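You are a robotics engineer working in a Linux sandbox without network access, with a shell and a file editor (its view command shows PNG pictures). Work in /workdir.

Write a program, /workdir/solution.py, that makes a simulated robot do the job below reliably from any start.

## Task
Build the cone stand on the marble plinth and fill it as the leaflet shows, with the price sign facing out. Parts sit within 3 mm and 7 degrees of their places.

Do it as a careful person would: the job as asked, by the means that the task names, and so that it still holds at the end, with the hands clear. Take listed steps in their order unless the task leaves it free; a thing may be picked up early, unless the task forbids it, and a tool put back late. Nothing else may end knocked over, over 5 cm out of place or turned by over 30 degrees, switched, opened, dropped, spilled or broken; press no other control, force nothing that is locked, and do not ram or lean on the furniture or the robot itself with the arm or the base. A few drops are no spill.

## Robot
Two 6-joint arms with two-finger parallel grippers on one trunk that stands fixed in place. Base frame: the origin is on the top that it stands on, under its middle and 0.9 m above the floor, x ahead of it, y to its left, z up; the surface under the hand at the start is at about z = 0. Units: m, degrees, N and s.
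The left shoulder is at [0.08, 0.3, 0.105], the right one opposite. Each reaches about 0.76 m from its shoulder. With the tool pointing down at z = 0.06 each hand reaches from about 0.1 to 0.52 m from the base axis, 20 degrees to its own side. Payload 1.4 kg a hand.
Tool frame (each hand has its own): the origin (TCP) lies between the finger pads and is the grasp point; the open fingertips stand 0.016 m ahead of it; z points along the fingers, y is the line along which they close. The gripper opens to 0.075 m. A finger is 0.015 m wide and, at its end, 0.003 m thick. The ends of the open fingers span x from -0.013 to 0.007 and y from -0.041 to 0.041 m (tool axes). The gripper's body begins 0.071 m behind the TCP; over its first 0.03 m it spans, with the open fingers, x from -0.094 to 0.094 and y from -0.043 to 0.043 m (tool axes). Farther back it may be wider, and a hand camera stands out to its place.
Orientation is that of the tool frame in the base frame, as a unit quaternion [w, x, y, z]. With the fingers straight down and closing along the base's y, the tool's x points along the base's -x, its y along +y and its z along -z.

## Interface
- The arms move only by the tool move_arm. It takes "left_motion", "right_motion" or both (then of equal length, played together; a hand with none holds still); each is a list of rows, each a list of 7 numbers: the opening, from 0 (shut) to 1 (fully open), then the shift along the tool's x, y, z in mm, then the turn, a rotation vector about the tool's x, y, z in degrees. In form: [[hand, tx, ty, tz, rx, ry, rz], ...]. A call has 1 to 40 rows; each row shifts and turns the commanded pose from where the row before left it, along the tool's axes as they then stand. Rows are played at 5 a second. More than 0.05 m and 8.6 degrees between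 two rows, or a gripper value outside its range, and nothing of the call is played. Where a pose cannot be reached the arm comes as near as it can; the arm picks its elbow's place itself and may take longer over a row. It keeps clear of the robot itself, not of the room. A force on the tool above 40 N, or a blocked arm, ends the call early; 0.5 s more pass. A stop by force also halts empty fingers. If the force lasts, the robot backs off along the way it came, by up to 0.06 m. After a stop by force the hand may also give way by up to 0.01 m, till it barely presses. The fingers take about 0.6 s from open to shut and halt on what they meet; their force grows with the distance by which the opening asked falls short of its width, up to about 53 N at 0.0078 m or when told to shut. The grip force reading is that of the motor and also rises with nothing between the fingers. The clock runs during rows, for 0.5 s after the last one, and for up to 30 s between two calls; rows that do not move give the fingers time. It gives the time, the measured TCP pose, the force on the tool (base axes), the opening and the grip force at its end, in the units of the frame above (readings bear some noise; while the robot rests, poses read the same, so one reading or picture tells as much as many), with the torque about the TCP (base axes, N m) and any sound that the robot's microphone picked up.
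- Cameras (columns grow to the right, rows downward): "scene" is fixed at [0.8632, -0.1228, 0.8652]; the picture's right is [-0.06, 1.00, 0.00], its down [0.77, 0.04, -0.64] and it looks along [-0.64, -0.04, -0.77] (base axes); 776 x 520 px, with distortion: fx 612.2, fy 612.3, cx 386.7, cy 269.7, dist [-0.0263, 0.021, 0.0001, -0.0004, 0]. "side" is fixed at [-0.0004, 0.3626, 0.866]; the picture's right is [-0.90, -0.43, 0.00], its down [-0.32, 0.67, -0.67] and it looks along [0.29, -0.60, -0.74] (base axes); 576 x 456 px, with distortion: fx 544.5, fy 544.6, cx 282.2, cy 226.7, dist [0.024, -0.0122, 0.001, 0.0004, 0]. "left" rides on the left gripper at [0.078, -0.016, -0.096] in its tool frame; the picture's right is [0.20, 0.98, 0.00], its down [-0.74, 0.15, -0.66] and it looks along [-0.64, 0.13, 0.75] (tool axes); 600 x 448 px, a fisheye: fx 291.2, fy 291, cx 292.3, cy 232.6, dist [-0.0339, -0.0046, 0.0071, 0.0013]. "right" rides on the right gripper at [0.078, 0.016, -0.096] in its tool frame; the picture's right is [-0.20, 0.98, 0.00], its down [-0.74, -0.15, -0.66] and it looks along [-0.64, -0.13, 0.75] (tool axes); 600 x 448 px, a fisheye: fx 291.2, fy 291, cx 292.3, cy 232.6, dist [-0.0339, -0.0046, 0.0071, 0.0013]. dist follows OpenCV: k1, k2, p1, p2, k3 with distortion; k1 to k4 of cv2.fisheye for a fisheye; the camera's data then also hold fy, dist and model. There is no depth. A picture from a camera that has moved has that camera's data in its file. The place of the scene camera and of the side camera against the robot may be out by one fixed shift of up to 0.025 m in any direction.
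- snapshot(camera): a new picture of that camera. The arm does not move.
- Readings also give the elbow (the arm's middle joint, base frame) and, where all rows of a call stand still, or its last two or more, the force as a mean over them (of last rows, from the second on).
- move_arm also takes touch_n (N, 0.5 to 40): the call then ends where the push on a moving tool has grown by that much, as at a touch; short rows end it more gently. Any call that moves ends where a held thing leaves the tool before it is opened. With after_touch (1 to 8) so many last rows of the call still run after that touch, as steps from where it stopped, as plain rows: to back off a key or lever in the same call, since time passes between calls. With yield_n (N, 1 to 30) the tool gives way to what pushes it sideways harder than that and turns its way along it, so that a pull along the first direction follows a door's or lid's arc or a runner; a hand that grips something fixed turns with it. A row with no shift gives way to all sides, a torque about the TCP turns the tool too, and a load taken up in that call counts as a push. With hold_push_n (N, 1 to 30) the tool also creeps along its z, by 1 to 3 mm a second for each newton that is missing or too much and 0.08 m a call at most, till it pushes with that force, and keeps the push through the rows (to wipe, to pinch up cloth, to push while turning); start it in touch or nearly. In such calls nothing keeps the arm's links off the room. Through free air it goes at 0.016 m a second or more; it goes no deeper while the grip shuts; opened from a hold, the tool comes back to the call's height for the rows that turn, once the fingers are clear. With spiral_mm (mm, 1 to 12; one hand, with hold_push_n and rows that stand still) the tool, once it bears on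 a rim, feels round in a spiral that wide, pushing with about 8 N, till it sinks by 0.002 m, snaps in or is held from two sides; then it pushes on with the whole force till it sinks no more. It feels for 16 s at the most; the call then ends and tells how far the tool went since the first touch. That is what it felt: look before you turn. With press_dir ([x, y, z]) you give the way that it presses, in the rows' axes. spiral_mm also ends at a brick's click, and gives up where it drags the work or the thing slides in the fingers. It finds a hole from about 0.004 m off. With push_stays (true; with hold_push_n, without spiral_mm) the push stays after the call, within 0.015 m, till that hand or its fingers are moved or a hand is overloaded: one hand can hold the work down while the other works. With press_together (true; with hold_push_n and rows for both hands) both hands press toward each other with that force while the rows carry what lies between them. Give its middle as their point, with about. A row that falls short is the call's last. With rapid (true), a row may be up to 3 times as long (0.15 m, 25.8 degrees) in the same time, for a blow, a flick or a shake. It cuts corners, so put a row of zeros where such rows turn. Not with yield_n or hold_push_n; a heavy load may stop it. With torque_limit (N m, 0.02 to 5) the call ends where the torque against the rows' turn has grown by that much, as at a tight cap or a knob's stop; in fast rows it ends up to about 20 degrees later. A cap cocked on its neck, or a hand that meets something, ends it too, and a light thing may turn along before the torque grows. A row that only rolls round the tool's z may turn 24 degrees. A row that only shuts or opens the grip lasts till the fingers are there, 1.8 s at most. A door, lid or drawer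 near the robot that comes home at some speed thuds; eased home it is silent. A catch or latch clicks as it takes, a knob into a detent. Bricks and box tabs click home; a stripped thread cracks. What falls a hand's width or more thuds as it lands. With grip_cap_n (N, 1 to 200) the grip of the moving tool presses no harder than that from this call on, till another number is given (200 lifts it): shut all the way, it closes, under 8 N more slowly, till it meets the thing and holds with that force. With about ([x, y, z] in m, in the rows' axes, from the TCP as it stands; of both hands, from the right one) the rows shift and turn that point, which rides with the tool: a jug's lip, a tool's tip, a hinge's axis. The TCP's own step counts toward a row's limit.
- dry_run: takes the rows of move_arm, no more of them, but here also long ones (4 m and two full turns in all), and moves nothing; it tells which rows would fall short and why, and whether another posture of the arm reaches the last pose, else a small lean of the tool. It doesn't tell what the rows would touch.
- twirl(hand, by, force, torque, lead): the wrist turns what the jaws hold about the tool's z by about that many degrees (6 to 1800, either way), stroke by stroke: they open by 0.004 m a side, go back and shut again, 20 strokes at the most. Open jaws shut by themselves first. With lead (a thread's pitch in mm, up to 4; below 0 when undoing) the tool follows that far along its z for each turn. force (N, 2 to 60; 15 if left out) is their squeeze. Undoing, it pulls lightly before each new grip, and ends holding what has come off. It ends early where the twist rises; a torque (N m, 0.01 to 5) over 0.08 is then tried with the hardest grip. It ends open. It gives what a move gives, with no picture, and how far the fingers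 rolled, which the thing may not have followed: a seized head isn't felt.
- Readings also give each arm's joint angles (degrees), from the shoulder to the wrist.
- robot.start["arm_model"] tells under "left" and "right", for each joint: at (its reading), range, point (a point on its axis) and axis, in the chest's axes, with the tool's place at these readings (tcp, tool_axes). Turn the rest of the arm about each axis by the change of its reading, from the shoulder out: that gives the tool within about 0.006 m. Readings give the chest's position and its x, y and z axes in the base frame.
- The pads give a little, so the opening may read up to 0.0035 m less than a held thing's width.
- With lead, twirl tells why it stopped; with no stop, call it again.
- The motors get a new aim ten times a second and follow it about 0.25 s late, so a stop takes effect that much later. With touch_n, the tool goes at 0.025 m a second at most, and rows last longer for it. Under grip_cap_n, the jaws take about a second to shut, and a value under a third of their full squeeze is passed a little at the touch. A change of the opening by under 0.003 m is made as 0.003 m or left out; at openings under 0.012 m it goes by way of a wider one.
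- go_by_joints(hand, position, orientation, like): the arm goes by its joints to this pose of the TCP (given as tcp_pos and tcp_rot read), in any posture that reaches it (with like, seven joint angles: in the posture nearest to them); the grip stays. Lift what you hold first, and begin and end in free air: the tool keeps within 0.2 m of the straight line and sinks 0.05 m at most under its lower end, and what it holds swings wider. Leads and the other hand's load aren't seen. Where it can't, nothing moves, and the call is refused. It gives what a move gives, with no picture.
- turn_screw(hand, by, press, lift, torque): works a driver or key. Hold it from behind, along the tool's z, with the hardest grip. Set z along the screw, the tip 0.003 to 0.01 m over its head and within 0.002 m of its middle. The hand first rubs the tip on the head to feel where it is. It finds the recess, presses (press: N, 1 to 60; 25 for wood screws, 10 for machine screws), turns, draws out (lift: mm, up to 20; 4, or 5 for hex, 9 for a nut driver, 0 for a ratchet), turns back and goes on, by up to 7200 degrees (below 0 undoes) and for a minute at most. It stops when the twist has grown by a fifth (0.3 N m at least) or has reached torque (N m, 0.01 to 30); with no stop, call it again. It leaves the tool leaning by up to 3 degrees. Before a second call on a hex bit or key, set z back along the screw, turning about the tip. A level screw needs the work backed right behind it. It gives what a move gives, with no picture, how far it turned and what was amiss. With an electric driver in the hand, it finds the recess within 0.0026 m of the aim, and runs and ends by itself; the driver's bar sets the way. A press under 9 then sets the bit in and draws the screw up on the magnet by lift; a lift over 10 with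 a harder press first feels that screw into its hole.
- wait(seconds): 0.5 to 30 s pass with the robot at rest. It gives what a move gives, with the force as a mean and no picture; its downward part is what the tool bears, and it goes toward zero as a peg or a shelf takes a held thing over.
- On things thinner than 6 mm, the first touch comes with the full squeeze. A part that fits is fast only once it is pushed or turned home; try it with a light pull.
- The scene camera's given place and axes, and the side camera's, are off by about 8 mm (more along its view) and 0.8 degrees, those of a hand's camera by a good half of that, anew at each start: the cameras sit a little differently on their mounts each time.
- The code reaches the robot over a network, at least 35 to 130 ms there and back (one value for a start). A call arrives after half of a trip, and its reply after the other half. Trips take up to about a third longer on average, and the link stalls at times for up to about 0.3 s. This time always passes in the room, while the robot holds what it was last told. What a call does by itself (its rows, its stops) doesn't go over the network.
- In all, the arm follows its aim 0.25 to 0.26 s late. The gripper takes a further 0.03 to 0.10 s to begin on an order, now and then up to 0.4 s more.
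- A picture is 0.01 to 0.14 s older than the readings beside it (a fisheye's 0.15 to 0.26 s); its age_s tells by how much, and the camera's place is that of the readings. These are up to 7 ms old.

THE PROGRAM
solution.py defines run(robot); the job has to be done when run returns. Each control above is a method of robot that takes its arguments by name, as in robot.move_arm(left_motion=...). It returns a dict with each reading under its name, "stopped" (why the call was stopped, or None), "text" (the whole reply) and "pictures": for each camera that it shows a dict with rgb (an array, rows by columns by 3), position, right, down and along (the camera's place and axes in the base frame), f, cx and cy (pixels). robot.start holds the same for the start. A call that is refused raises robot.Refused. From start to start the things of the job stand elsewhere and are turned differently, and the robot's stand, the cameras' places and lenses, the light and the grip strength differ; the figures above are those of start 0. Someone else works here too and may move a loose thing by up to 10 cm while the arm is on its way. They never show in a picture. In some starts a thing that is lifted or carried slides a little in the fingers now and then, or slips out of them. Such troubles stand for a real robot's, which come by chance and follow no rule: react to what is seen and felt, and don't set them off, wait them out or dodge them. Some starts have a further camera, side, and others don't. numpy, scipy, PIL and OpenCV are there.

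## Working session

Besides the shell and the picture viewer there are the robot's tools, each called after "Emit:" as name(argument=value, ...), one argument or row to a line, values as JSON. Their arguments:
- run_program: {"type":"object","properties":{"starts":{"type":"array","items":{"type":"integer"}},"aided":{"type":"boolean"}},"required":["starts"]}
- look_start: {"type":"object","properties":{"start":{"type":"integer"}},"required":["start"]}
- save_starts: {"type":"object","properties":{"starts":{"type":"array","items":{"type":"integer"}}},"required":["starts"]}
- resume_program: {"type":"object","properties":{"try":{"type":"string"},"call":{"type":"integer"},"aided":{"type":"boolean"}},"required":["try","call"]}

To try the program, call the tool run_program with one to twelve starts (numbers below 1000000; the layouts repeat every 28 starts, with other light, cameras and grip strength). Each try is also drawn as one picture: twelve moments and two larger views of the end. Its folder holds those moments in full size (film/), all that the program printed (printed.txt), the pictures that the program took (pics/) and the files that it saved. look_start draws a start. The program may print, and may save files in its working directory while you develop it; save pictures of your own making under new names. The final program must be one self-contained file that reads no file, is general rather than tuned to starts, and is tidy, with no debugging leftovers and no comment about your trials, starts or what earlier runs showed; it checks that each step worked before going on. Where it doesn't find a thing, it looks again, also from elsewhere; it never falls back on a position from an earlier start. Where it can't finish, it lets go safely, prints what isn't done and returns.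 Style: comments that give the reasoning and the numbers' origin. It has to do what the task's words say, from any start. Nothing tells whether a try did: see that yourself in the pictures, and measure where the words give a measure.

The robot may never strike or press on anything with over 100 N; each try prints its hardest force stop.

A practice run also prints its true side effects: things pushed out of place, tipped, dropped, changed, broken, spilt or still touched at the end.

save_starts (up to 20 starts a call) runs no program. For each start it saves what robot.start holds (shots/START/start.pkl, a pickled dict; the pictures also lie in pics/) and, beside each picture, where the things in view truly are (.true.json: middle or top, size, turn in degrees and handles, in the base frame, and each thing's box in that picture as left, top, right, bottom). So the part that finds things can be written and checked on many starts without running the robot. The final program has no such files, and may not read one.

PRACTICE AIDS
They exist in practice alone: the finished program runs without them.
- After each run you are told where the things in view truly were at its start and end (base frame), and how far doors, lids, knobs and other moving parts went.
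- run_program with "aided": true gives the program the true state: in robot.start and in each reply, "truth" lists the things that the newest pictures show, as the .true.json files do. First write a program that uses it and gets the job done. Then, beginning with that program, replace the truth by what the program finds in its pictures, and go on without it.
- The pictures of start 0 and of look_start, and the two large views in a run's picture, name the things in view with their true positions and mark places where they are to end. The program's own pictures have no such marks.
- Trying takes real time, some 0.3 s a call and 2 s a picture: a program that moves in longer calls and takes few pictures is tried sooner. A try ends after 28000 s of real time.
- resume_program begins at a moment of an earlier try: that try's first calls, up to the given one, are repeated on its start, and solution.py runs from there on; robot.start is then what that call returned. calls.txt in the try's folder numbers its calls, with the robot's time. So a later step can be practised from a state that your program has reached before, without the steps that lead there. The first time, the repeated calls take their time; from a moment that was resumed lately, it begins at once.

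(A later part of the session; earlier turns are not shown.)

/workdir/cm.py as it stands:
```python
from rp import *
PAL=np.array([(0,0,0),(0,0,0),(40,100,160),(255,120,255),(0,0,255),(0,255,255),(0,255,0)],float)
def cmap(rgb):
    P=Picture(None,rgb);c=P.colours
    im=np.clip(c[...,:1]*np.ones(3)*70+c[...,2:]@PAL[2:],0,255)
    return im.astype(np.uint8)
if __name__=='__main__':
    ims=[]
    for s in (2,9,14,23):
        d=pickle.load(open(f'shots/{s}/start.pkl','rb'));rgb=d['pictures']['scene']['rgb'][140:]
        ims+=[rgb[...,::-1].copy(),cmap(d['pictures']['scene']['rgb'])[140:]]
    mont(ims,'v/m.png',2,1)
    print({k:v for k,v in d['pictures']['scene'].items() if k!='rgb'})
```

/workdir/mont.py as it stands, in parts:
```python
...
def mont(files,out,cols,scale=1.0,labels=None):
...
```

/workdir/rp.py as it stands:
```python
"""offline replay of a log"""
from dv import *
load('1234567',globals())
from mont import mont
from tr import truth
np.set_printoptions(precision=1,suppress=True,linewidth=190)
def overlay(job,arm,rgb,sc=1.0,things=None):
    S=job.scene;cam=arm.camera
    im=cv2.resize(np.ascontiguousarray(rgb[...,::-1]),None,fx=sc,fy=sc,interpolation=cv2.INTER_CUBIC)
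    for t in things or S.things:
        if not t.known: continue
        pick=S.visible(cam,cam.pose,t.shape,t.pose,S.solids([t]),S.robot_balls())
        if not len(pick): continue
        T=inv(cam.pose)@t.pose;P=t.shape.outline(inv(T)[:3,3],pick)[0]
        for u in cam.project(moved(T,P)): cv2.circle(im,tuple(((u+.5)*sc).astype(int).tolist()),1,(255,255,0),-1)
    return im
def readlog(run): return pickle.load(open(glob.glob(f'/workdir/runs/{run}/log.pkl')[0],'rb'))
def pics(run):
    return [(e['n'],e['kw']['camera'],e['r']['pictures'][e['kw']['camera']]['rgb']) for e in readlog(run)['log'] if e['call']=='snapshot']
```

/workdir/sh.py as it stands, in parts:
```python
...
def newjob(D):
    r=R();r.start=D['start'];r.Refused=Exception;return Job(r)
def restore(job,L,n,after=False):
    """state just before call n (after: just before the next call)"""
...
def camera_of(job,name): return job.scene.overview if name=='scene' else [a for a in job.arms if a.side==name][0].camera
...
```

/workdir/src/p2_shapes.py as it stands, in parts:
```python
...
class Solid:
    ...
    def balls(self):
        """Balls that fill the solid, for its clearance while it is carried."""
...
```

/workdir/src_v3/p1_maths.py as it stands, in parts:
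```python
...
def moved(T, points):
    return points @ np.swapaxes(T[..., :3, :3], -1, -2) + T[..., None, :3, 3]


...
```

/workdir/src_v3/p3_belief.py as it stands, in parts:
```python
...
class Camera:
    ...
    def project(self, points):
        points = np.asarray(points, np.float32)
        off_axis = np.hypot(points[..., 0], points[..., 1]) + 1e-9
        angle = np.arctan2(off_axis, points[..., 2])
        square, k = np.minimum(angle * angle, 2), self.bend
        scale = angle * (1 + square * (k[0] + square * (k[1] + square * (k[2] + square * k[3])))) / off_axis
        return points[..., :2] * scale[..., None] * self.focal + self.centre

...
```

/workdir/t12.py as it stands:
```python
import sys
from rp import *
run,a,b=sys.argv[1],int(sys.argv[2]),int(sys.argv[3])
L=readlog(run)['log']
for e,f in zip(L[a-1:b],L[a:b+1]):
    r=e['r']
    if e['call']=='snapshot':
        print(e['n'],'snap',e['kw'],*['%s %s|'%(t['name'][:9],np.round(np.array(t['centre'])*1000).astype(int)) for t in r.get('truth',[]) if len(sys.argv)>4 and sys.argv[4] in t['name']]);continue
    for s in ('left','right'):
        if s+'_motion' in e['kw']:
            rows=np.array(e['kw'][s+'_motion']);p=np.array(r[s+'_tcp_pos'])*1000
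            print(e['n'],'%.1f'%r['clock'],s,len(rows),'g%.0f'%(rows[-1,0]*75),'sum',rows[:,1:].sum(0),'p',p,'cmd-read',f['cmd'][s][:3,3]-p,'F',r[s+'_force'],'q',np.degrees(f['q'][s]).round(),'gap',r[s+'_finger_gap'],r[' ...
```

View /workdir/runs/012_start200/film.png

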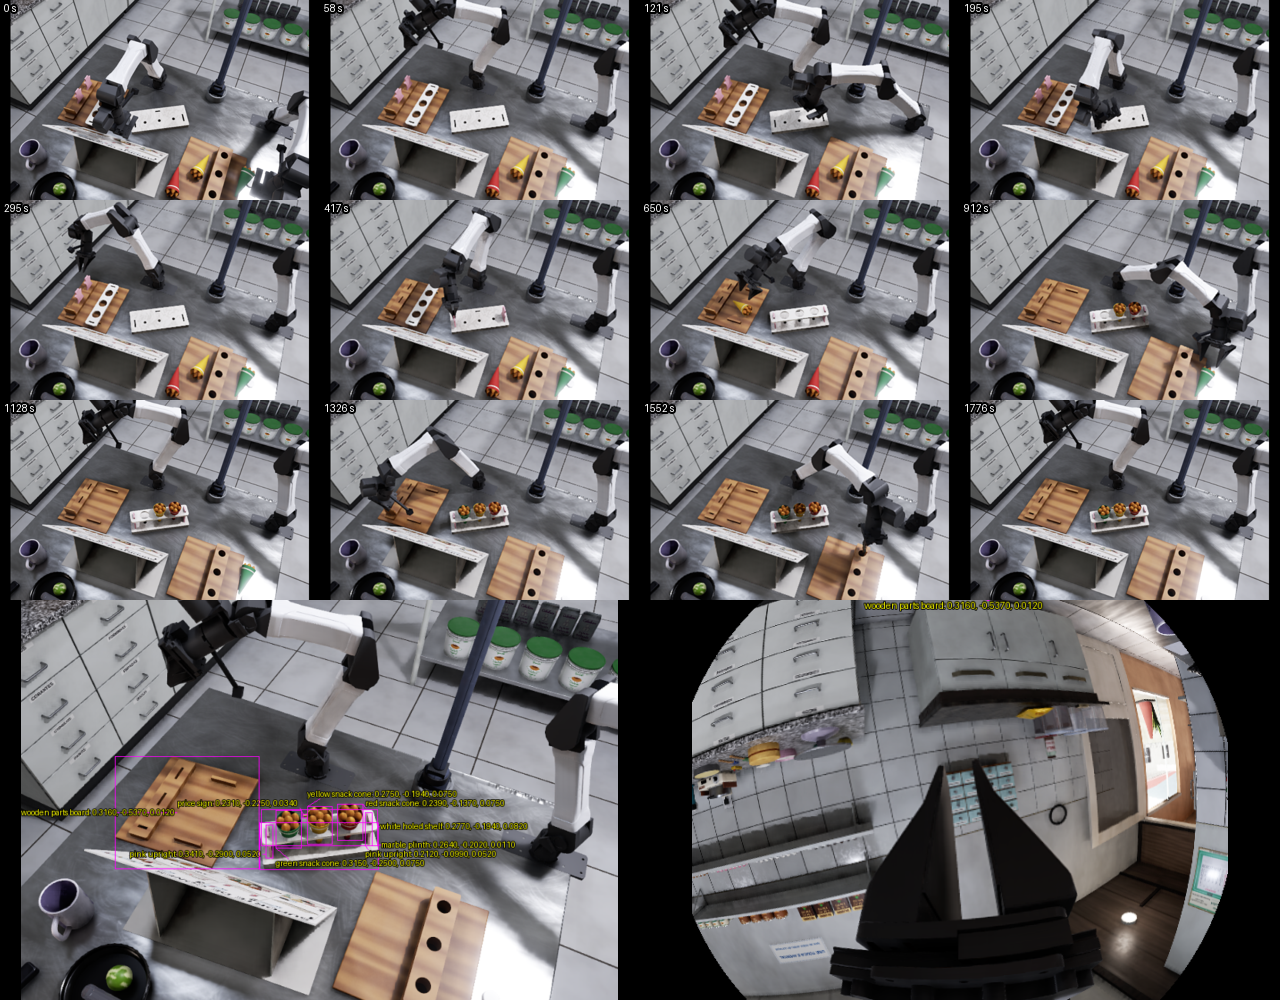

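```bash
cd /workdir && sed -n '1,30p;131,168p' runs/012_start200/printed.txt | cut -c1-260; cat sh.py; ls runs/012_start200 runs/012_start200/film
```

```text
#7 38s look s DET[pl [ 277.5 -212.1   -0. ] 170/170] DET[pabo [ 325.5 -557.3   -0. ] 102/120] DET[reco [521.3 -32.9  26.3] 90/96] DET[yeco [408.6  44.9  15.6] 86/96]
#9 50s look r pl+141/170(2)
#13 70s look l pl+38/38(3) DET[cobo [420.1  98.6  -0. ] 142/152] DET[le [ 523.  -284.8    0. ] 136/136] DET[grco [404.5 231.5  18.5] 50/56]
#16 84s look l
#16 84s CALIBRATE
#18 92s look l pl+140/147(8)
#20 100s look l pl+141/142(2)
#23 115s look l pl+150/151(3)
#25 121s look l pl+121/130(3)
#28 134s look l cobo+92/102(3)
#30 144s look l pl+137/156(1) cobo+105/107(3)
#33 155s look l pl+37/39(1) cobo+125/133(1)
#38 187s look r pl+133/144(3)
#40 195s look r pl+152/152(3) yeco?42/76(2)>51/74(26)
#42 204s look r pl+152/153(2)
#45 216s look r pl+144/147(2)
#48 227s look r pl+36/36(2) pabo+49/51(2)
#51 239s look r pabo+55/67(5)
#54 250s look r pl+21/21(1) pabo+65/71(2)
right [-2.24, 2.1, -0.44, 0.09, -0.77, 0.08] [0.05, 0.03, 0.59, 0.44, -0.73, 4.91] [0.0, 0.04, -0.06, 0.66, 0.81, 0.0] [0.05, -0.0, -0.0, 0.04, 0.05, 0.05] [-2.65, 5.03, 9.87, 0.33, -0.17, -0.16]
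left [3.12, -2.76, -2.47, -0.06, -1.12, 0.05] [0.03, 0.77, -0.31, 2.35, 0.23, -2.34] [0.0, 0.04, 0.08, 0.39, 0.62, 0.0] [0.0, 0.0, -0.0, 0.0, 0.0, 0.0] [-3.16, 2.12, 7.41, -0.23, 0.27, 0.33]
   pl [ 258.1 -204.8    0.1] pabo [ 310.6 -539.6   -0.1] cobo [414.   99.3  -0. ] le [ 518.6 -285.9   -0. ] sh [ 304.8 -489.2   28.4] fiup [ 328.9 -607.7   54.7] seup [ 239.5 -618.2   54.5] prsi [ 418.7 -597.2   36.5] reco [501.9 -18.1  27.1] yeco [394.2  58.8
#57 264s look r fiup+74/82(2)
#57 264s plan first upright 0.0 right direct 0s
#57 264s PICK first upright right at [ 328.9 -607.7   54.7] grasp [-0.8  0.  26.9] y [0. 1. 0.] z [ 0.3  0.  -1. ] w 6.0 tool z [ 0.3  0.  -1. ] lift 28
#61 278s look r pl+27/27(0) fiup+12/66(11)>39/44(706)
#66 !! the right hand is held up: something is in its way
#68 295s look r seup+59/66(4)
#68 295s plan second upright 0.1 right direct 0s
#68 295s PICK second upright right at [ 239.4 -617.9   54.6] grasp [-0.8  0.  26.9] y [0. 1. 0.] z [ 0.3  0.  -1. ] w 6.0 tool z [ 0.3  0.  -1. ] lift 28
#283 875s look l grco+82/82(1)
#283 875s plan green cone 2.1 right direct 1s
#283 875s PICK green cone right at [391.4 229.3  27.3] grasp [ 6.4  0.  50.4] y [-0. -1. -0.] z [-0.7  0.  -0.7] w 55.0 tool z [ 0.6  0.2 -0.7] lift 28
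#290 912s look r grco+86/90(2)
#293 916s look r grco+87/90(3)
#298 922s look r grco+86/90(1)
#301 927s look r grco+82/86(0) local [31.6  0.2 39.4] | slid [ 0. -0. -0. -0. -0. -0.] sd [1.  0.7 1.1 0.4 0.4 2. ]
#301 927s   held gap 53.4 grip 12
#301 927s plan green cone 0.1 right direct 1s
#301 927s PLACE green cone goal [ 309.2 -253.2   73.2] release 1.5
   #302 TEXT ['stopped in row 9 (right hand): the held thing left the tool; the commanded pose is now the measured one']
#303 !! the green cone slipped out of the fingers
#307 956s look s pl+92/101(0) DET[grco [385.9 268.3  69.3] 56/60]
#309 966s look l grco+7/89(4)>7/91(6)>38/49(1866)
#309 966s plan green cone 0.2 right direct 1s
#309 966s PICK green cone right at [361.6 282.6  25.7] grasp [ 2.6  0.  35.5] y [-0. -1. -0.] z [-0.9  0.  -0.5] w 55.0 tool z [ 0.5  0.6 -0.6] lift 28
#315 999s look r grco-13/86(5)>9/89(5)>25/93(1178)
#318 1005s look r grco-10/89(9)>12/88(96)>29/90(2012) DET[grco [449.7 299.3  11.3] 60/79]
#320 !! the green cone is no longer where it was
#326 1042s look l grco-13/92(24)>15/91(30)>32/86(1729) DET[grco [413.4 251.4   7.4] 59/75]
#329 1056s look l grco+1/57(1)>4/66(42)>55/68(8290) DET[boca [446.8 258.2  -0. ] 38/40]
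#329 1056s plan green cone 7.3 right via 4s
#329 1056s PICK green cone right at [380.4 234.6   8.7] grasp [  8.7  -0.  -22.3] y [0. 1. 0.] z [-1.   0.   0.3] w 28.0 tool z [ 0.6  0.5 -0.6] lift 70
#335 1096s look r grco-3/36(9)>7/39(56)>3/32(24)
#337 1101s look r grco-7/39(6)>5/40(30)>30/67(8120)
#339 !! the green cone is no longer where it was
#343 1128s look s pl+90/100(0) cobo+23/140(6)>136/146(359) grco-11/65(3)>13/61(14) DET[grco [362.3 223.1  48. ] 60/60]
#345 1138s look l cobo?26/60(2)>28/59(7) grco-7/99(11)>13/101(32)>29/88(1801) boca?18/37(0)>18/36(0) DET[grco [373.6 234.6  16. ] 76/87]
#348 1153s look l grco+90/92(4)
#348 1153s plan green cone 3.7 left via 1s
#348 1153s PICK green cone left at [372.  235.1  17. ] grasp [ 2.9  0.  44.8] y [0. 1. 0.] z [-1.   0.  -0.3] w 56.0 tool z [ 0.1 -0.3 -1. ] lift 28
#351 1164s look l grco+79/84(1)
#353 1166s look l grco+73/83(0)
#357 1170s look l grco+62/71(1)
#359 1172s look l grco+62/73(1)
#362 1176s look l grco+53/72(0) local [-42.5  -0.   15. ] | slid [ 0. -0. -0.  0.  0.  0.] sd [0.7 0.7 1.3 0.4 0.4 2. ]
#362 1176s   held gap 54.6 grip 9
#362 1176s plan green cone 3.2 left via 1s
"""show logged pictures with the believed outlines: sh.py run n1 n2 ... (state after the picture)"""
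from rp import *
import rp
from cm import cmap
class R: pass
_jobs={}
def newjob(D):
    r=R();r.start=D['start'];r.Refused=Exception;return Job(r)
def restore(job,L,n,after=False):
    """state just before call n (after: just before the next call)"""
    e=L[n-1+after];S=job.scene;names={t.name:t for t in S.things};names.update({a.side:a for a in S.arms});names[None]=None
    last=[f['r'] for f in L[:n-1+after] if 'left_tcp_pos' in f['r']]
    for a in S.arms:
        a.q=None
        if last: a.take(last[-1])
        a.q=e['q'][a.side];a.errors=e['err'][a.side].copy();a.nudge(0);a.held=None;a.command=e['cmd'][a.side]
    S.overview.local=e['over']
    for t in S.things:
        t.misses,t.confirmed=e.get('flags',{}).get(t.name,(0,True))
        if t.name in e['things']:
            c,t.local,_=e['things'][t.name];t.carrier=names[c]
            if t.held: t.carrier.held=t
        elif t.carrier is None or t.carrier.known: t.local=None
    S.belief.cov=[f['cov'] for f in L[:n+after] if 'cov' in f][-1].copy()
    return e
def camera_of(job,name): return job.scene.overview if name=='scene' else [a for a in job.arms if a.side==name][0].camera
def show(job,L,n,sc=1.0,after=True):
    restore(job,L,n,after);c=L[n-1]['kw']['camera'];rgb=L[n-1]['r']['pictures'][c]['rgb']
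    im=overlay(job,type('A',(),dict(camera=camera_of(job,c))),rgb,sc);cv2.putText(im,str(n),(5,20),0,.7,(0,255,255),2);return im
if __name__=='__main__':
    D=readlog(sys.argv[1]);L=D['log'];job=newjob(D);ns=[int(a) for a in sys.argv[2:] if a.isdigit()];ims=[]
    for n in ns:
        ims.append(show(job,L,n,1.1 if len(ns)<=4 else .85))
        if 'c' in sys.argv: ims.append(cv2.resize(cmap(L[n-1]['r']['pictures'][L[n-1]['kw']['camera']]['rgb']),ims[-1].shape[1::-1]))
    mont(ims,'v/m.png',2 if len(ims)<=4 else 3)
runs/012_start200:
calls.txt
film
film.png
log.pkl
pics
printed.txt
solution.py

runs/012_start200/film:
00_0s.png
01_58s.png
02_121s.png
03_195s.png
04_295s.png
05_417s.png
06_650s.png
07_912s.png
08_1128s.png
09_1326s.png
10_1552s.png
11_1776s.png
```

```bash
cd /workdir && export OMP_NUM_THREADS=1 OPENBLAS_NUM_THREADS=1; python t12.py 012_start200 57 69 | cut -c1-250; python t12.py 012_start200 284 345 | cut -c1-250
```

```text
57 snap {'camera': 'right'}
58 266.6 right 4 g18 sum [ 0. -0. -0. -0.  0. -0.] p [ 323.4 -598.3  108.7] cmd-read [-0.   0.6 -1.1] F [-0.4, -0.4, -0.2] q [ -57.   -7.   43.  -79.    5. -108.] gap 0.0179 None {}
59 275.4 right 40 g18 sum [  13.5  -17.2  -30.     6.2   25.6 -135.6] p [ 316.8 -597.   135.4] cmd-read [2.2 1.4 0.3] F [-2.1, 3.6, -1.5] q [-52.  20. -12. -24.  15.  28.] gap 0.0179 None {}
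60 278.4 right 12 g18 sum [ -1.2 -12.5  10.   -3.6   6.7 -22.6] p [ 320.6 -608.7  127. ] cmd-read [ 0.8 -0.  -0.6] F [-0.9, 1.5, -0.4] q [-50.  27. -21. -16.  13.  51.] gap 0.0179 None {}
61 snap {'camera': 'right'}
62 280.7 right 6 g18 sum [-0.3  9.  21.9  1.8  0.4 -8.1] p [ 322.7 -604.4  116.1] cmd-read [  4.1   4.8 -10.9] F [-0.5, -1.7, 5.6] q [-48.  22. -11. -24.  11.  56.] gap 0.0179 None {}
63 282.1 right 4 g18 sum [-0.3  4.5 10.5 -1.3  0.4 -0.3] p [ 323.1 -603.6  115.6] cmd-read [  6.    8.4 -20.7] F [-0.6, -1.9, 10.5] q [-48.  22. -11. -24.  10.  57.] gap 0.0179 None {}
64 283.2 right 3 g18 sum [  1.9  -8.3 -21.5   3.   -0.    0.2] p [ 321.6 -605.1  116.9] cmd-read [ 1.5  1.5 -1.3] F [-1.1, 1.4, -0.7] q [-48.  22. -11. -24.   9.  57.] gap 0.0179 None {}
65 284.6 right 4 g18 sum [ 0. -0. -0.  0. -0.  0.] p [ 321.7 -605.2  116.9] cmd-read [ 1.4  1.6 -1.3] F [-1.1, 1.1, 0.1] q [-48.  22. -11. -24.   9.  57.] gap 0.0179 None {}
66 286.2 right 5 g18 sum [-2.1 -4.  -9.  -3.9 -0.7  8. ] p [ 321.5 -607.1  125. ] cmd-read [ 1.7 -0.   0.1] F [-1.2, 2.1, -1.4] q [-50.  27. -20. -16.  13.  52.] gap 0.0179 None {}
67 295.1 right 36 g18 sum [-69.7 -77.9 -21.4   3.6   0.8 173.8] p [ 204.1 -684.3   98.4] cmd-read [ 0.6  1.1 -1.1] F [1.2, -0.4, 0.9] q [-87.  31.  -7. -22.  32. -82.] gap 0.0179 None {}
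68 snap {'camera': 'right'}
69 297.4 right 4 g18 sum [-0.  0.  0.  0. -0.  0.] p [ 204.  -684.3   98.3] cmd-read [ 0.7  1.1 -1. ] F [1.0, -0.6, 0.9] q [-87.  31.  -7. -22.  32. -82.] gap 0.0179 None {}
284 885.1 left 40 g61 sum [-102.7  343.2 -182.3  -22.8  -56.3  -43.5] p [273.5 562.5 277.8] cmd-read [-0.7  1.   1.2] F [-0.3, -1.0, -1.9] q [ 52. -16.   6. -41.  -1.   3.] gap 0.0609 None {}
285 888.1 left 12 g61 sum [-28.5  75.2 -40.5 -11.1 -12.5  -6.1] p [198.5 587.3 321.2] cmd-read [-0.7  0.6  0.3] F [1.1, 0.1, 0.6] q [ 65. -26.   9. -47.  -0.   2.] gap 0.0609 None {}
286 889.7 right 4 g67 sum [ 0.  0.  0.  0. -0. -0.] p [ 200.2 -586.4  312.5] cmd-read [-0.1  0.1 -0.5] F [0.6, -0.8, 0.1] q [-65. -25.  10. -46.   1.  -5.] gap 0.0672 None {}
287 898.9 right 40 g67 sum [-113.8  320.8  129.5  -35.8    8.2  -98.8] p [ 462.2 -369.   178.6] cmd-read [1.4 2.5 0.7] F [-3.3, -0.5, -1.6] q [  1.   5.   6. -46. -15.  47.] gap 0.0672 None {}
288 907.5 right 40 g67 sum [-413.3   53.   -84.6   13.7  -25.1  -52.8] p [488.8  29.6 199.2] cmd-read [-1.5  3.7 -1.1] F [-3.6, -5.3, -3.2] q [ 51.  35. -29. -44. -36.  68.] gap 0.0672 None {}
289 912.5 right 22 g67 sum [-280.2   68.5   -4.3   -1.9  -16.1  -35.5] p [317.3 220.5  79.4] cmd-read [-1.3  1.8 -1.6] F [-0.1, -2.8, 0.3] q [ 76.  53. -36. -46. -33.  81.] gap 0.0672 None {}
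290 snap {'camera': 'right'}
291 914.7 right 5 g67 sum [-4.5  0.7 20.2  0.1  0.1 -0.7] p [324.2 229.6  60.8] cmd-read [ 0.9 -0.  -0.1] F [-2.2, -9.4, -0.5] q [ 76.  56. -38. -48. -33.  82.] gap 0.0672 None {}
292 915.9 right 3 g67 sum [ 3.8 -0.6 -0.  -0.   0.1  0.6] p [327.4 228.1  61.8] cmd-read [ 0.7 -0.2  0.8] F [0.2, -1.6, -0.3] q [ 75.  56. -37. -48. -33.  82.] gap 0.0672 None {}
293 snap {'camera': 'right'}
294 918.4 right 6 g67 sum [ 2.4  0.6 24.5 -0.2  0.1  0.3] p [344.4 230.7  45.9] cmd-read [ 0.5  1.7 -0.8] F [-0.5, -5.0, -0.4] q [ 74.  59. -39. -50. -32.  84.] gap 0.0672 None {}
295 919.5 right 3 g67 sum [-2.3 -1.1  1.4  0.  -0.2 -0.2] p [344.6 234.4  45.9] cmd-read [-0.2  0.4 -2.1] F [-1.1, -3.7, 0.5] q [ 74.  60. -42. -48. -32.  84.] gap 0.0672 None {}
296 920.7 right 3 g67 sum [-0.3  1.8  0.2  0.  -0.1 -0.1] p [344.6 234.5  46. ] cmd-read [-0.8 -0.8 -3.5] F [0.5, 1.2, 0.9] q [ 74.  60. -42. -48. -32.  84.] gap 0.0672 None {}
297 921.9 right 3 g67 sum [-0.3  1.9  0.3  0.  -0.1 -0.1] p [344.  233.7  45.4] cmd-read [-0.9 -1.2 -4.2] F [-0.7, -1.2, 0.4] q [ 74.  59. -39. -51. -32.  84.] gap 0.0672 None {}
298 snap {'camera': 'right'}
299 924.8 right 4 g0 sum [ 0.  0.  0. -0.  0. -0.] p [344.2 233.4  43.3] cmd-read [-1.1 -0.9 -2.1] F [-0.2, 1.7, 0.6] q [ 74.  59. -39. -51. -32.  84.] gap 0.0534 None {'grip_cap_n': 14}
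300 927.2 right 9 g0 sum [ 11.5 -15.  -20.6  -0.    0.   -0. ] p [342.3 229.3  57.6] cmd-read [ 1.1  2.9 11.5] F [0.1, -0.8, -1.8] q [ 74.  59. -43. -45. -32.  84.] gap 0.0534 None {}
301 snap {'camera': 'right'}
302 932.6 right 40 g0 sum [ 221.6 -122.3 -177.3    9.8   -7.8   49.4] p [361.6 228.2 121.9] cmd-read [0. 0. 0.] F [0.4, -1.8, -0.6] q [ 71.  50. -38. -51. -26.  81.] gap 0.0252 stopped in row 9 (right hand): the held thing left the tool; the commande
304 943.5 right 40 g0 sum [ 435.4 -222.9 -132.2   20.8   19.9   60.8] p [ 537.9 -167.   341.7] cmd-read [-1.1 -1.7  3.6] F [1.1, 1.7, 1.3] q [ 25.  12. -24. -50. -15.  55.] gap 0.0 None {}
305 952.1 right 40 g0 sum [ 321.  -292.7  -92.    35.6   28.1   69.1] p [ 332.7 -543.3  336.3] cmd-read [-0.8  0.1  0.4] F [2.7, -0.2, 2.0] q [-38. -15.  -0. -47.  -4.  13.] gap 0.0 None {}
306 956.5 right 19 g0 sum [  55.5 -127.   -29.4   18.6    3.3   30.2] p [ 200.7 -587.4  313.9] cmd-read [-0.7  0.4 -0.9] F [0.2, -0.9, 1.4] q [-65. -25.  10. -46.   0.  -5.] gap 0.0 None {}
307 snap {'camera': 'scene'}
308 966.5 left 36 g61 sum [286.1  -8.  210.1  17.5  73.3 -93.8] p [362.4 349.   90.9] cmd-read [ 1.2  0.2 -1.3] F [-1.2, 0.2, 0.5] q [ 41.  -1.  54. -75. -57.  91.] gap 0.0609 None {}
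309 snap {'camera': 'left'}
310 976.5 left 36 g61 sum [-277.8   -8.5 -223.6  -17.2  -73.6   94.1] p [199.5 588.2 320.4] cmd-read [-1.3  0.   1.9] F [0.0, 0.8, -0.2] q [ 65. -26.  10. -47.  -1.   2.] gap 0.0609 None {}
311 978.2 right 4 g67 sum [-0.  0. -0.  0.  0.  0.] p [ 200.1 -586.7  313. ] cmd-read [-0.1 -0.3 -0. ] F [-0.3, -1.0, 1.5] q [-65. -25.  10. -46.   0.  -5.] gap 0.0668 None {}
312 987.1 right 40 g67 sum [-12.2 461.1 136.9 -52.6  -1.8 -19. ] p [ 561.6 -316.7  318.2] cmd-read [2.3 0.1 1.5] F [-4.8, 0.1, -4.1] q [ -1.   7. -11. -65.  -6. -12.] gap 0.0668 None {}
313 995.6 right 40 g67 sum [179.7 610.   79.3 -54.    2.3  -8.9] p [410.  262.9 257.1] cmd-read [-4.7  3.7  0.6] F [-4.6, -8.9, -3.8] q [ 60.  39. -32. -85. -12. -18.] gap 0.0668 None {}
314 998.8 right 13 g67 sum [176.8   2.6  12.5   4.1  23.3  -6. ] p [343.3 260.2  98.6] cmd-read [-2.8 -1.2 -3.5] F [0.0, 0.0, 0.0] q [ 65.  44. -24. -76. -13. -19.] gap 0.0668 None {}
315 snap {'camera': 'right'}
316 1003.6 right 5 g67 sum [ 6.4 -0.5 19.7  0.3  0.7 -0.2] p [348.6 269.3  80.8] cmd-read [-0.4 -0.2 -2.1] F [-1.9, -2.3, -0.4] q [ 65.  48. -28. -75. -13. -19.] gap 0.0668 None {}
317 1004.7 right 3 g67 sum [-3.1 -0.4  1.  -0.  -0.2  0. ] p [350.5 270.5  81.9] cmd-read [ 0.1 -0.1 -1.4] F [-0.6, -2.5, -0.9] q [ 65.  48. -29. -74. -13. -19.] gap 0.0668 None {}
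318 snap {'camera': 'right'}
319 1009.3 right 4 g67 sum [ 0.  0.  0. -0. -0. -0.] p [350.7 270.5  82. ] cmd-read [-0.1 -0.1 -1.5] F [-2.2, -3.5, -0.9] q [ 65.  48. -29. -74. -13. -19.] gap 0.0668 None {}
320 1010.9 right 5 g67 sum [ -0.7  -1.2 -19.7  -0.1  -0.   -0.1] p [342.4 257.8  86.7] cmd-read [-1.2 -0.4  5.4] F [1.9, 2.4, 0.8] q [ 65.  45. -24. -75. -13. -19.] gap 0.0668 None {}
321 1019.8 right 40 g67 sum [-267.7 -543.7 -149.2   43.4  -20.3   12.3] p [ 550.5 -245.1  338.1] cmd-read [-1.9 -1.9  0.5] F [4.0, 1.1, 3.2] q [  9.   5. -12. -65.  -8.  -6.] gap 0.0668 None {}
322 1028.4 right 40 g67 sum [  40.7 -472.4 -113.1   54.1    5.6   24.5] p [ 239.9 -583.1  318.1] cmd-read [-1.3 -0.1 -0.5] F [1.3, 1.1, -0.6] q [-58. -22.   8. -48.  -1.  -5.] gap 0.0668 None {}
323 1030.4 right 7 g67 sum [  8.9 -37.4 -11.6   5.3   0.5   3.1] p [ 198.9 -586.7  312.2] cmd-read [ 0.  -0.3  0.2] F [0.3, -0.2, -0.7] q [-65. -25.  10. -46.   0.  -5.] gap 0.0668 None {}
324 1039.1 left 40 g61 sum [  90.9 -208.5  302.5   67.4   61.3   21.4] p [423.2 422.1  87.7] cmd-read [ 2.5 -0.4 -0.7] F [-2.1, -1.9, -0.7] q [ 34.  34. -14. -18. -42. -20.] gap 0.0609 None {}
325 1041.5 left 9 g61 sum [  5.1 -11.1  53.    9.3   7.6  -0.5] p [435.  379.2  58.3] cmd-read [ 2.3 -1.  -1. ] F [-1.9, -0.8, 1.2] q [ 29.  44. -18. -13. -49. -24.] gap 0.0609 None {}
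326 snap {'camera': 'left'}
327 1054.6 left 40 g61 sum [ 97.3  -2.8  52.5  -7.6 -15.8 -87.8] p [377.5 276.5  64.6] cmd-read [-10.3  -5.6 -10.9] F [1.0, 3.0, 3.4] q [ 19.   0.  41. -56. -31.  88.] gap 0.0607 None {}
328 1056.3 left 6 g61 sum [-1.2  7.3  3.7  1.3 -1.2 -6.9] p [379.4 276.1  63.8] cmd-read [-14.3  -6.4 -12.3] F [1.7, 3.3, 4.3] q [ 18.  -3.  45. -60. -30.  97.] gap 0.0605 None {}
329 snap {'camera': 'left'}
330 1070.3 left 40 g61 sum [-342.2   26.4 -250.7    3.8  -66.1   74.5] p [202.3 588.5 317.5] cmd-read [-3.9 -0.1  3.2] F [0.7, 0.1, -1.9] q [ 64. -25.  10. -47.   1.   2.] gap 0.0609 None {}
331 1073.3 right 4 g40 sum [-0. -0.  0.  0. -0.  0.] p [ 198.4 -585.9  311.8] cmd-read [ 0.5 -1.1  0.6] F [1.6, -0.1, -0.2] q [-65. -25.  10. -46.   1.  -5.] gap 0.0398 None {}
332 1082.3 right 40 g40 sum [ 25.1 452.9  97.5 -53.1   1.4 -23.7] p [ 511.4 -287.   289.4] cmd-read [2.  0.8 1.8] F [-1.9, -0.7, 0.2] q [  4.  -3.   3. -65.  -8. -12.] gap 0.0398 None {}
333 1090.8 right 40 g40 sum [173.9 590.9  25.6 -54.7   6.  -18. ] p [272.6 233.4 217.5] cmd-read [-2.3  2.1 -0.3] F [0.0, -0.2, 1.2] q [ 72.  21.  -6. -83. -17. -19.] gap 0.0398 None {}
334 1095.6 right 21 g40 sum [  84.  -105.3  111.8   15.6   15.    13. ] p [358.4 215.4  68.9] cmd-read [-0.3  0.7 -1.2] F [-1.4, -1.3, -0.7] q [ 62.  40. -15. -75. -16. -32.] gap 0.0398 None {}
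335 snap {'camera': 'right'}
336 1101.3 right 6 g40 sum [ 1.2  0.1 21.   0.1  0.2  0.1] p [370.  226.5  55.9] cmd-read [-0.6  0.2 -2.3] F [-0.4, -2.5, 0.1] q [ 62.  45. -19. -75. -16. -32.] gap 0.0398 None {}
337 snap {'camera': 'right'}
338 1105.2 right 4 g40 sum [ 0.  0. -0.  0. -0. -0.] p [370.1 226.6  56. ] cmd-read [-0.7  0.1 -2.4] F [-1.6, -1.9, -0.2] q [ 62.  45. -19. -75. -16. -32.] gap 0.0398 None {}
339 1106.8 right 5 g40 sum [  1.7  -4.4 -18.3   0.6   0.5  -0.4] p [361.3 214.6  60.3] cmd-read [-1.5 -1.2  2.6] F [0.1, 1.5, 0.0] q [ 62.  42. -16. -73. -16. -32.] gap 0.0398 None {}
340 1115.8 right 40 g40 sum [-431.7 -237.8 -142.5    7.4  -38.    10.9] p [ 507.  -125.   364.2] cmd-read [-1.8 -1.6  0. ] F [3.0, 1.5, 0.1] q [ 21.  -3.  -1. -78.  -5. -20.] gap 0.0398 None {}
341 1124.4 right 40 g40 sum [ -33.  -494.7  -47.3   62.6    5.5   15.6] p [ 330.5 -561.1  284.7] cmd-read [-1.3  0.  -1.4] F [1.7, -2.2, 1.8] q [-45. -15.   9. -53.  -2. -14.] gap 0.0398 None {}
342 1128.4 right 17 g40 sum [ -20.1 -121.6  -61.2   14.5   -4.8    0.8] p [ 198.3 -587.4  311. ] cmd-read [0.  0.  0.8] F [0.2, 1.0, -1.4] q [-65. -25.  10. -46.   1.  -5.] gap 0.0398 None {}
343 snap {'camera': 'scene'}
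344 1138.4 left 37 g61 sum [ 106.6 -357.9  255.6  100.2   26.1   66.6] p [339.5 258.3  97.1] cmd-read [2.7 0.1 0.4] F [-0.9, -0.2, -0.4] q [ 14.  -1.  29. -36. -51. -54.] gap 0.0609 None {}
345 snap {'camera': 'left'}
```

```bash
cd /workdir && export OMP_NUM_THREADS=1 OPENBLAS_NUM_THREADS=1; python sh.py 012_start200 283 301 307 309 315 318 326 329 343
```

```text
(no output)
```

View /workdir/v/m.png

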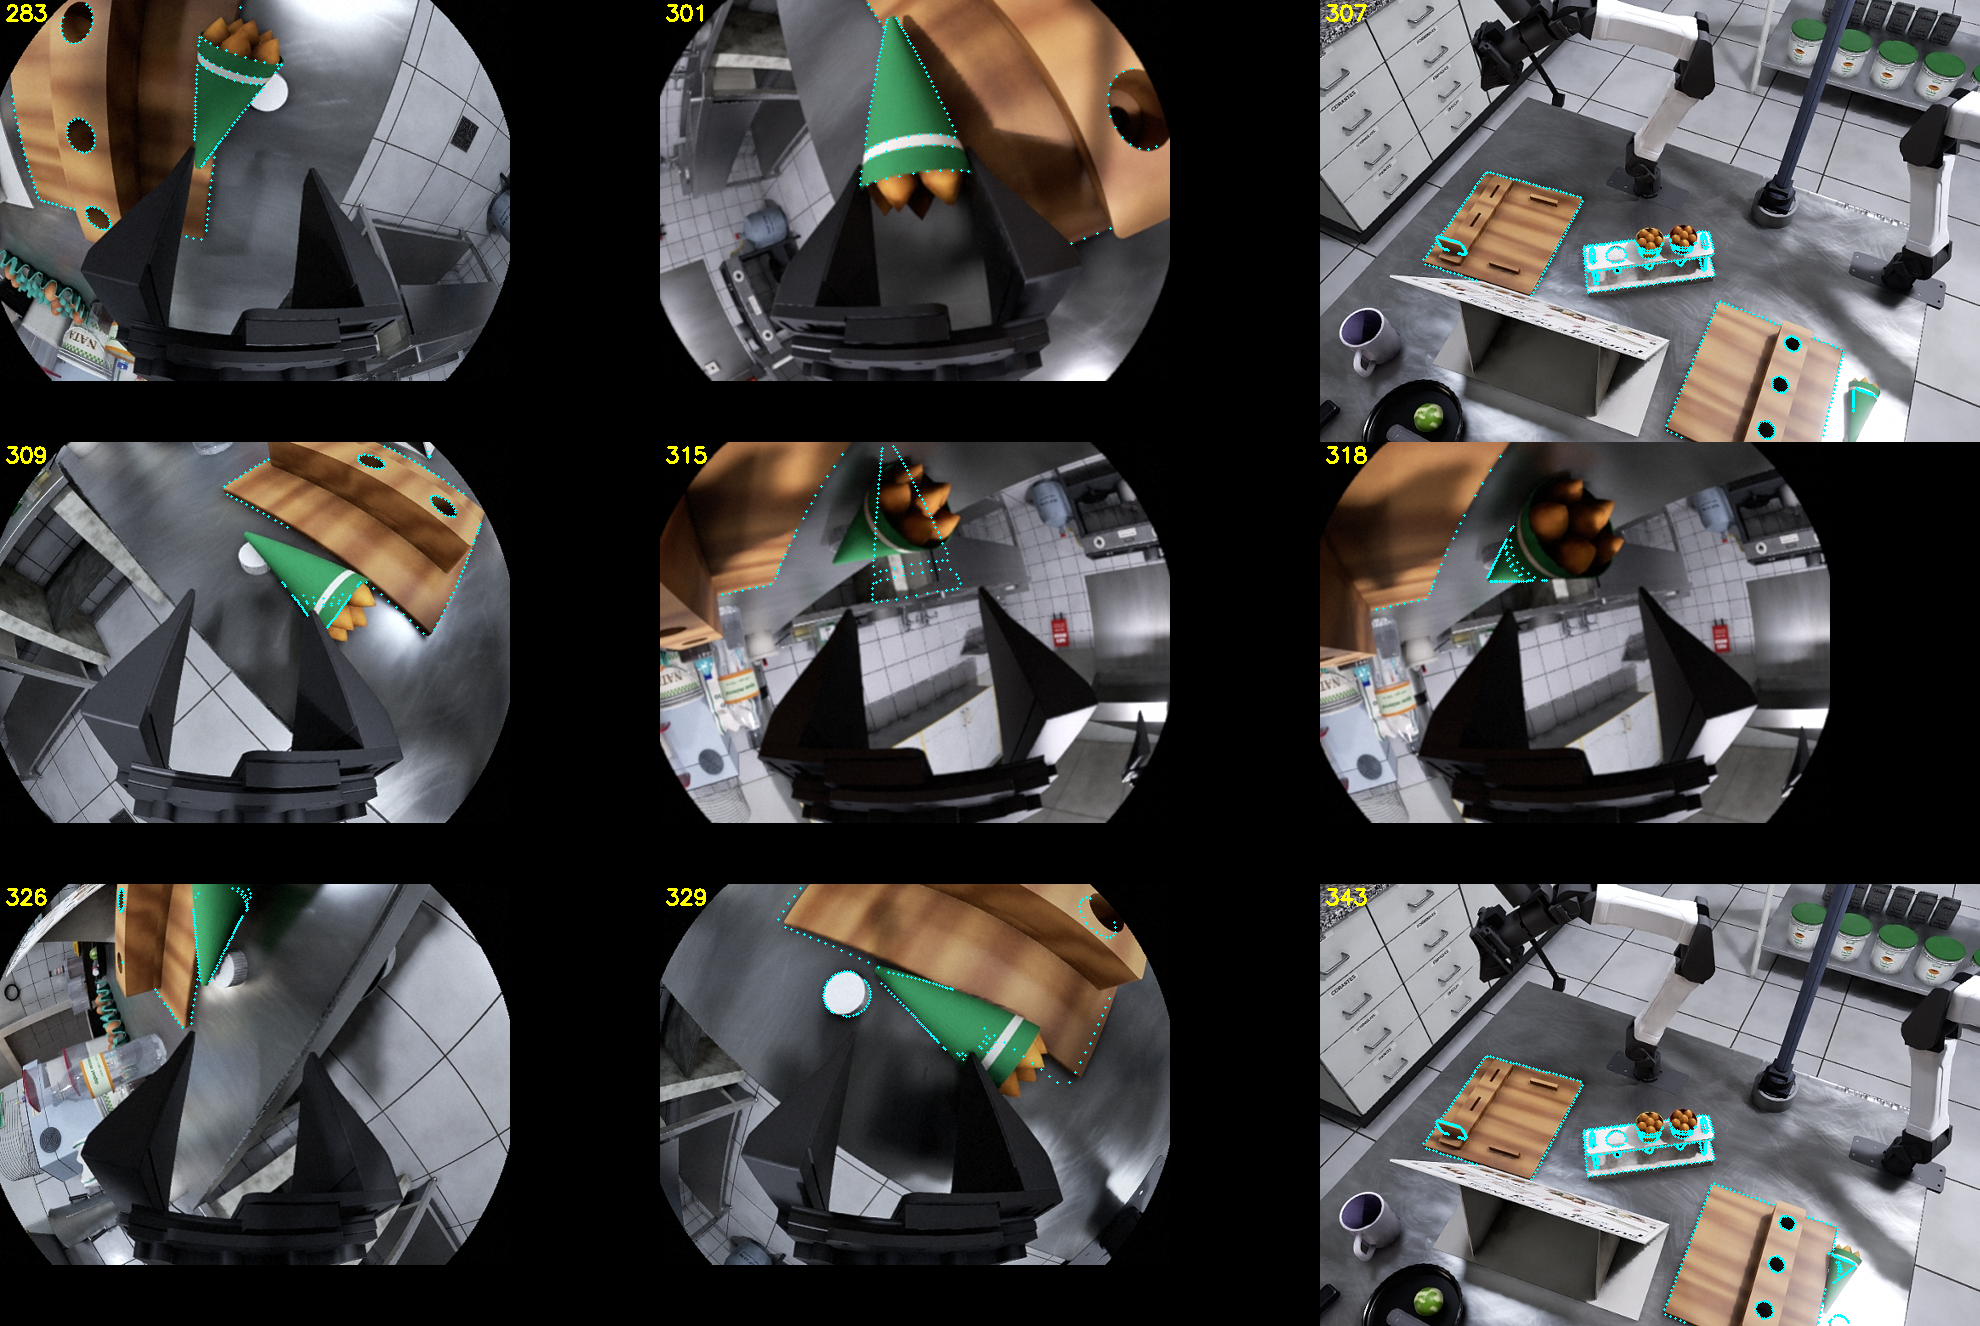

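```bash
cd /workdir && export OMP_NUM_THREADS=1 OPENBLAS_NUM_THREADS=1; cat > sb.py <<'EOF'
"""before/after overlays, zoomed: sb.py run n:thing ..."""
from sh import *
D=readlog(sys.argv[1]);L=D['log'];job=newjob(D);ims=[]
for a in sys.argv[2:]:
    n,name=a.split(':');n=int(n);t=[t for t in job.scene.things if t.name.startswith(name)][0]
    c=L[n-1]['kw']['camera'];rgb=L[n-1]['r']['pictures'][c]['rgb'];cam=camera_of(job,c);ctr=None
    for after in (False,True,None):
        restore(job,L,n,bool(after))
        if ctr is None: u=cam.project(moved(inv(cam.pose)@t.pose,t.shape.balls[:,:3]));ctr=u.mean(0);h=max(np.ptp(u,axis=0).max()*.8,50)
        sc=min(280/h,5)
        if after is None: im=cv2.resize(cmap(rgb),(int(rgb.shape[1]*sc),int(rgb.shape[0]*sc)))
        else: im=overlay(job,type('A',(),dict(camera=cam)),rgb,sc)
        im=cv2.getRectSubPix(im,(560,560),tuple((ctr*sc).tolist()));cv2.putText(im,a,(5,20),0,.7,(0,255,255),2);ims.append(im)
mont(ims,'v/m.png',3)
EOF
python sb.py 012_start200 61:first 57:first
```

```text
(no output)
```

View /workdir/v/m.png

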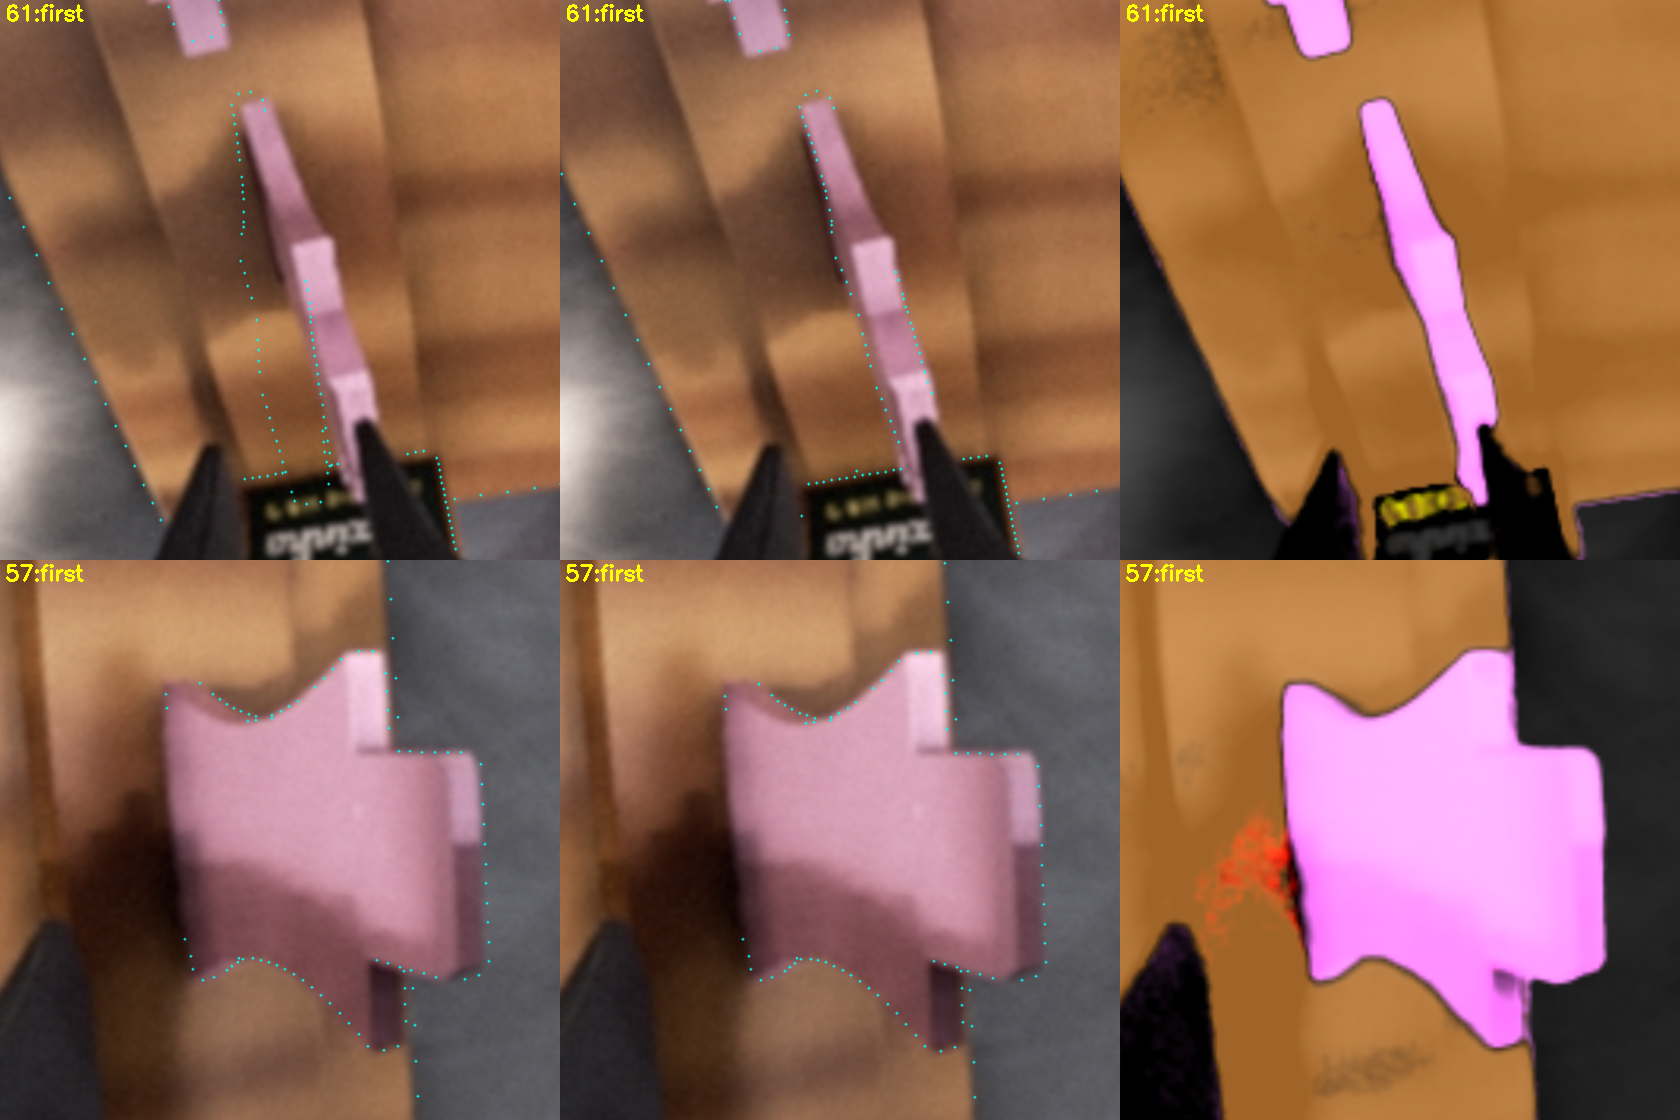

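```bash
cd /workdir && export OMP_NUM_THREADS=1 OPENBLAS_NUM_THREADS=1; python sb.py 012_start200 309:green 343:green 345:green; python - <<'EOF'
from sh import *
D=readlog('012_start200');L=D['log']
rgb=L[306]['r']['pictures']['scene']['rgb']
a=cv2.resize(rgb[400:520,580:700,::-1],None,fx=4.66,fy=4.66,interpolation=cv2.INTER_CUBIC);b=cv2.resize(cmap(rgb)[400:520,580:700],None,fx=4.66,fy=4.66)
m=cv2.imread('v/m.png');row=np.zeros((560,m.shape[1],3),np.uint8);row[:559,:559]=a[:559,:559];row[:559,560:1119]=b[:559,:559];cv2.imwrite('v/m.png',cv2.resize(np.vstack([m,row]),None,fx=.7,fy=.7,interpolation=cv2.INTER_AREA))
EOF
```

```text
(no output)
```

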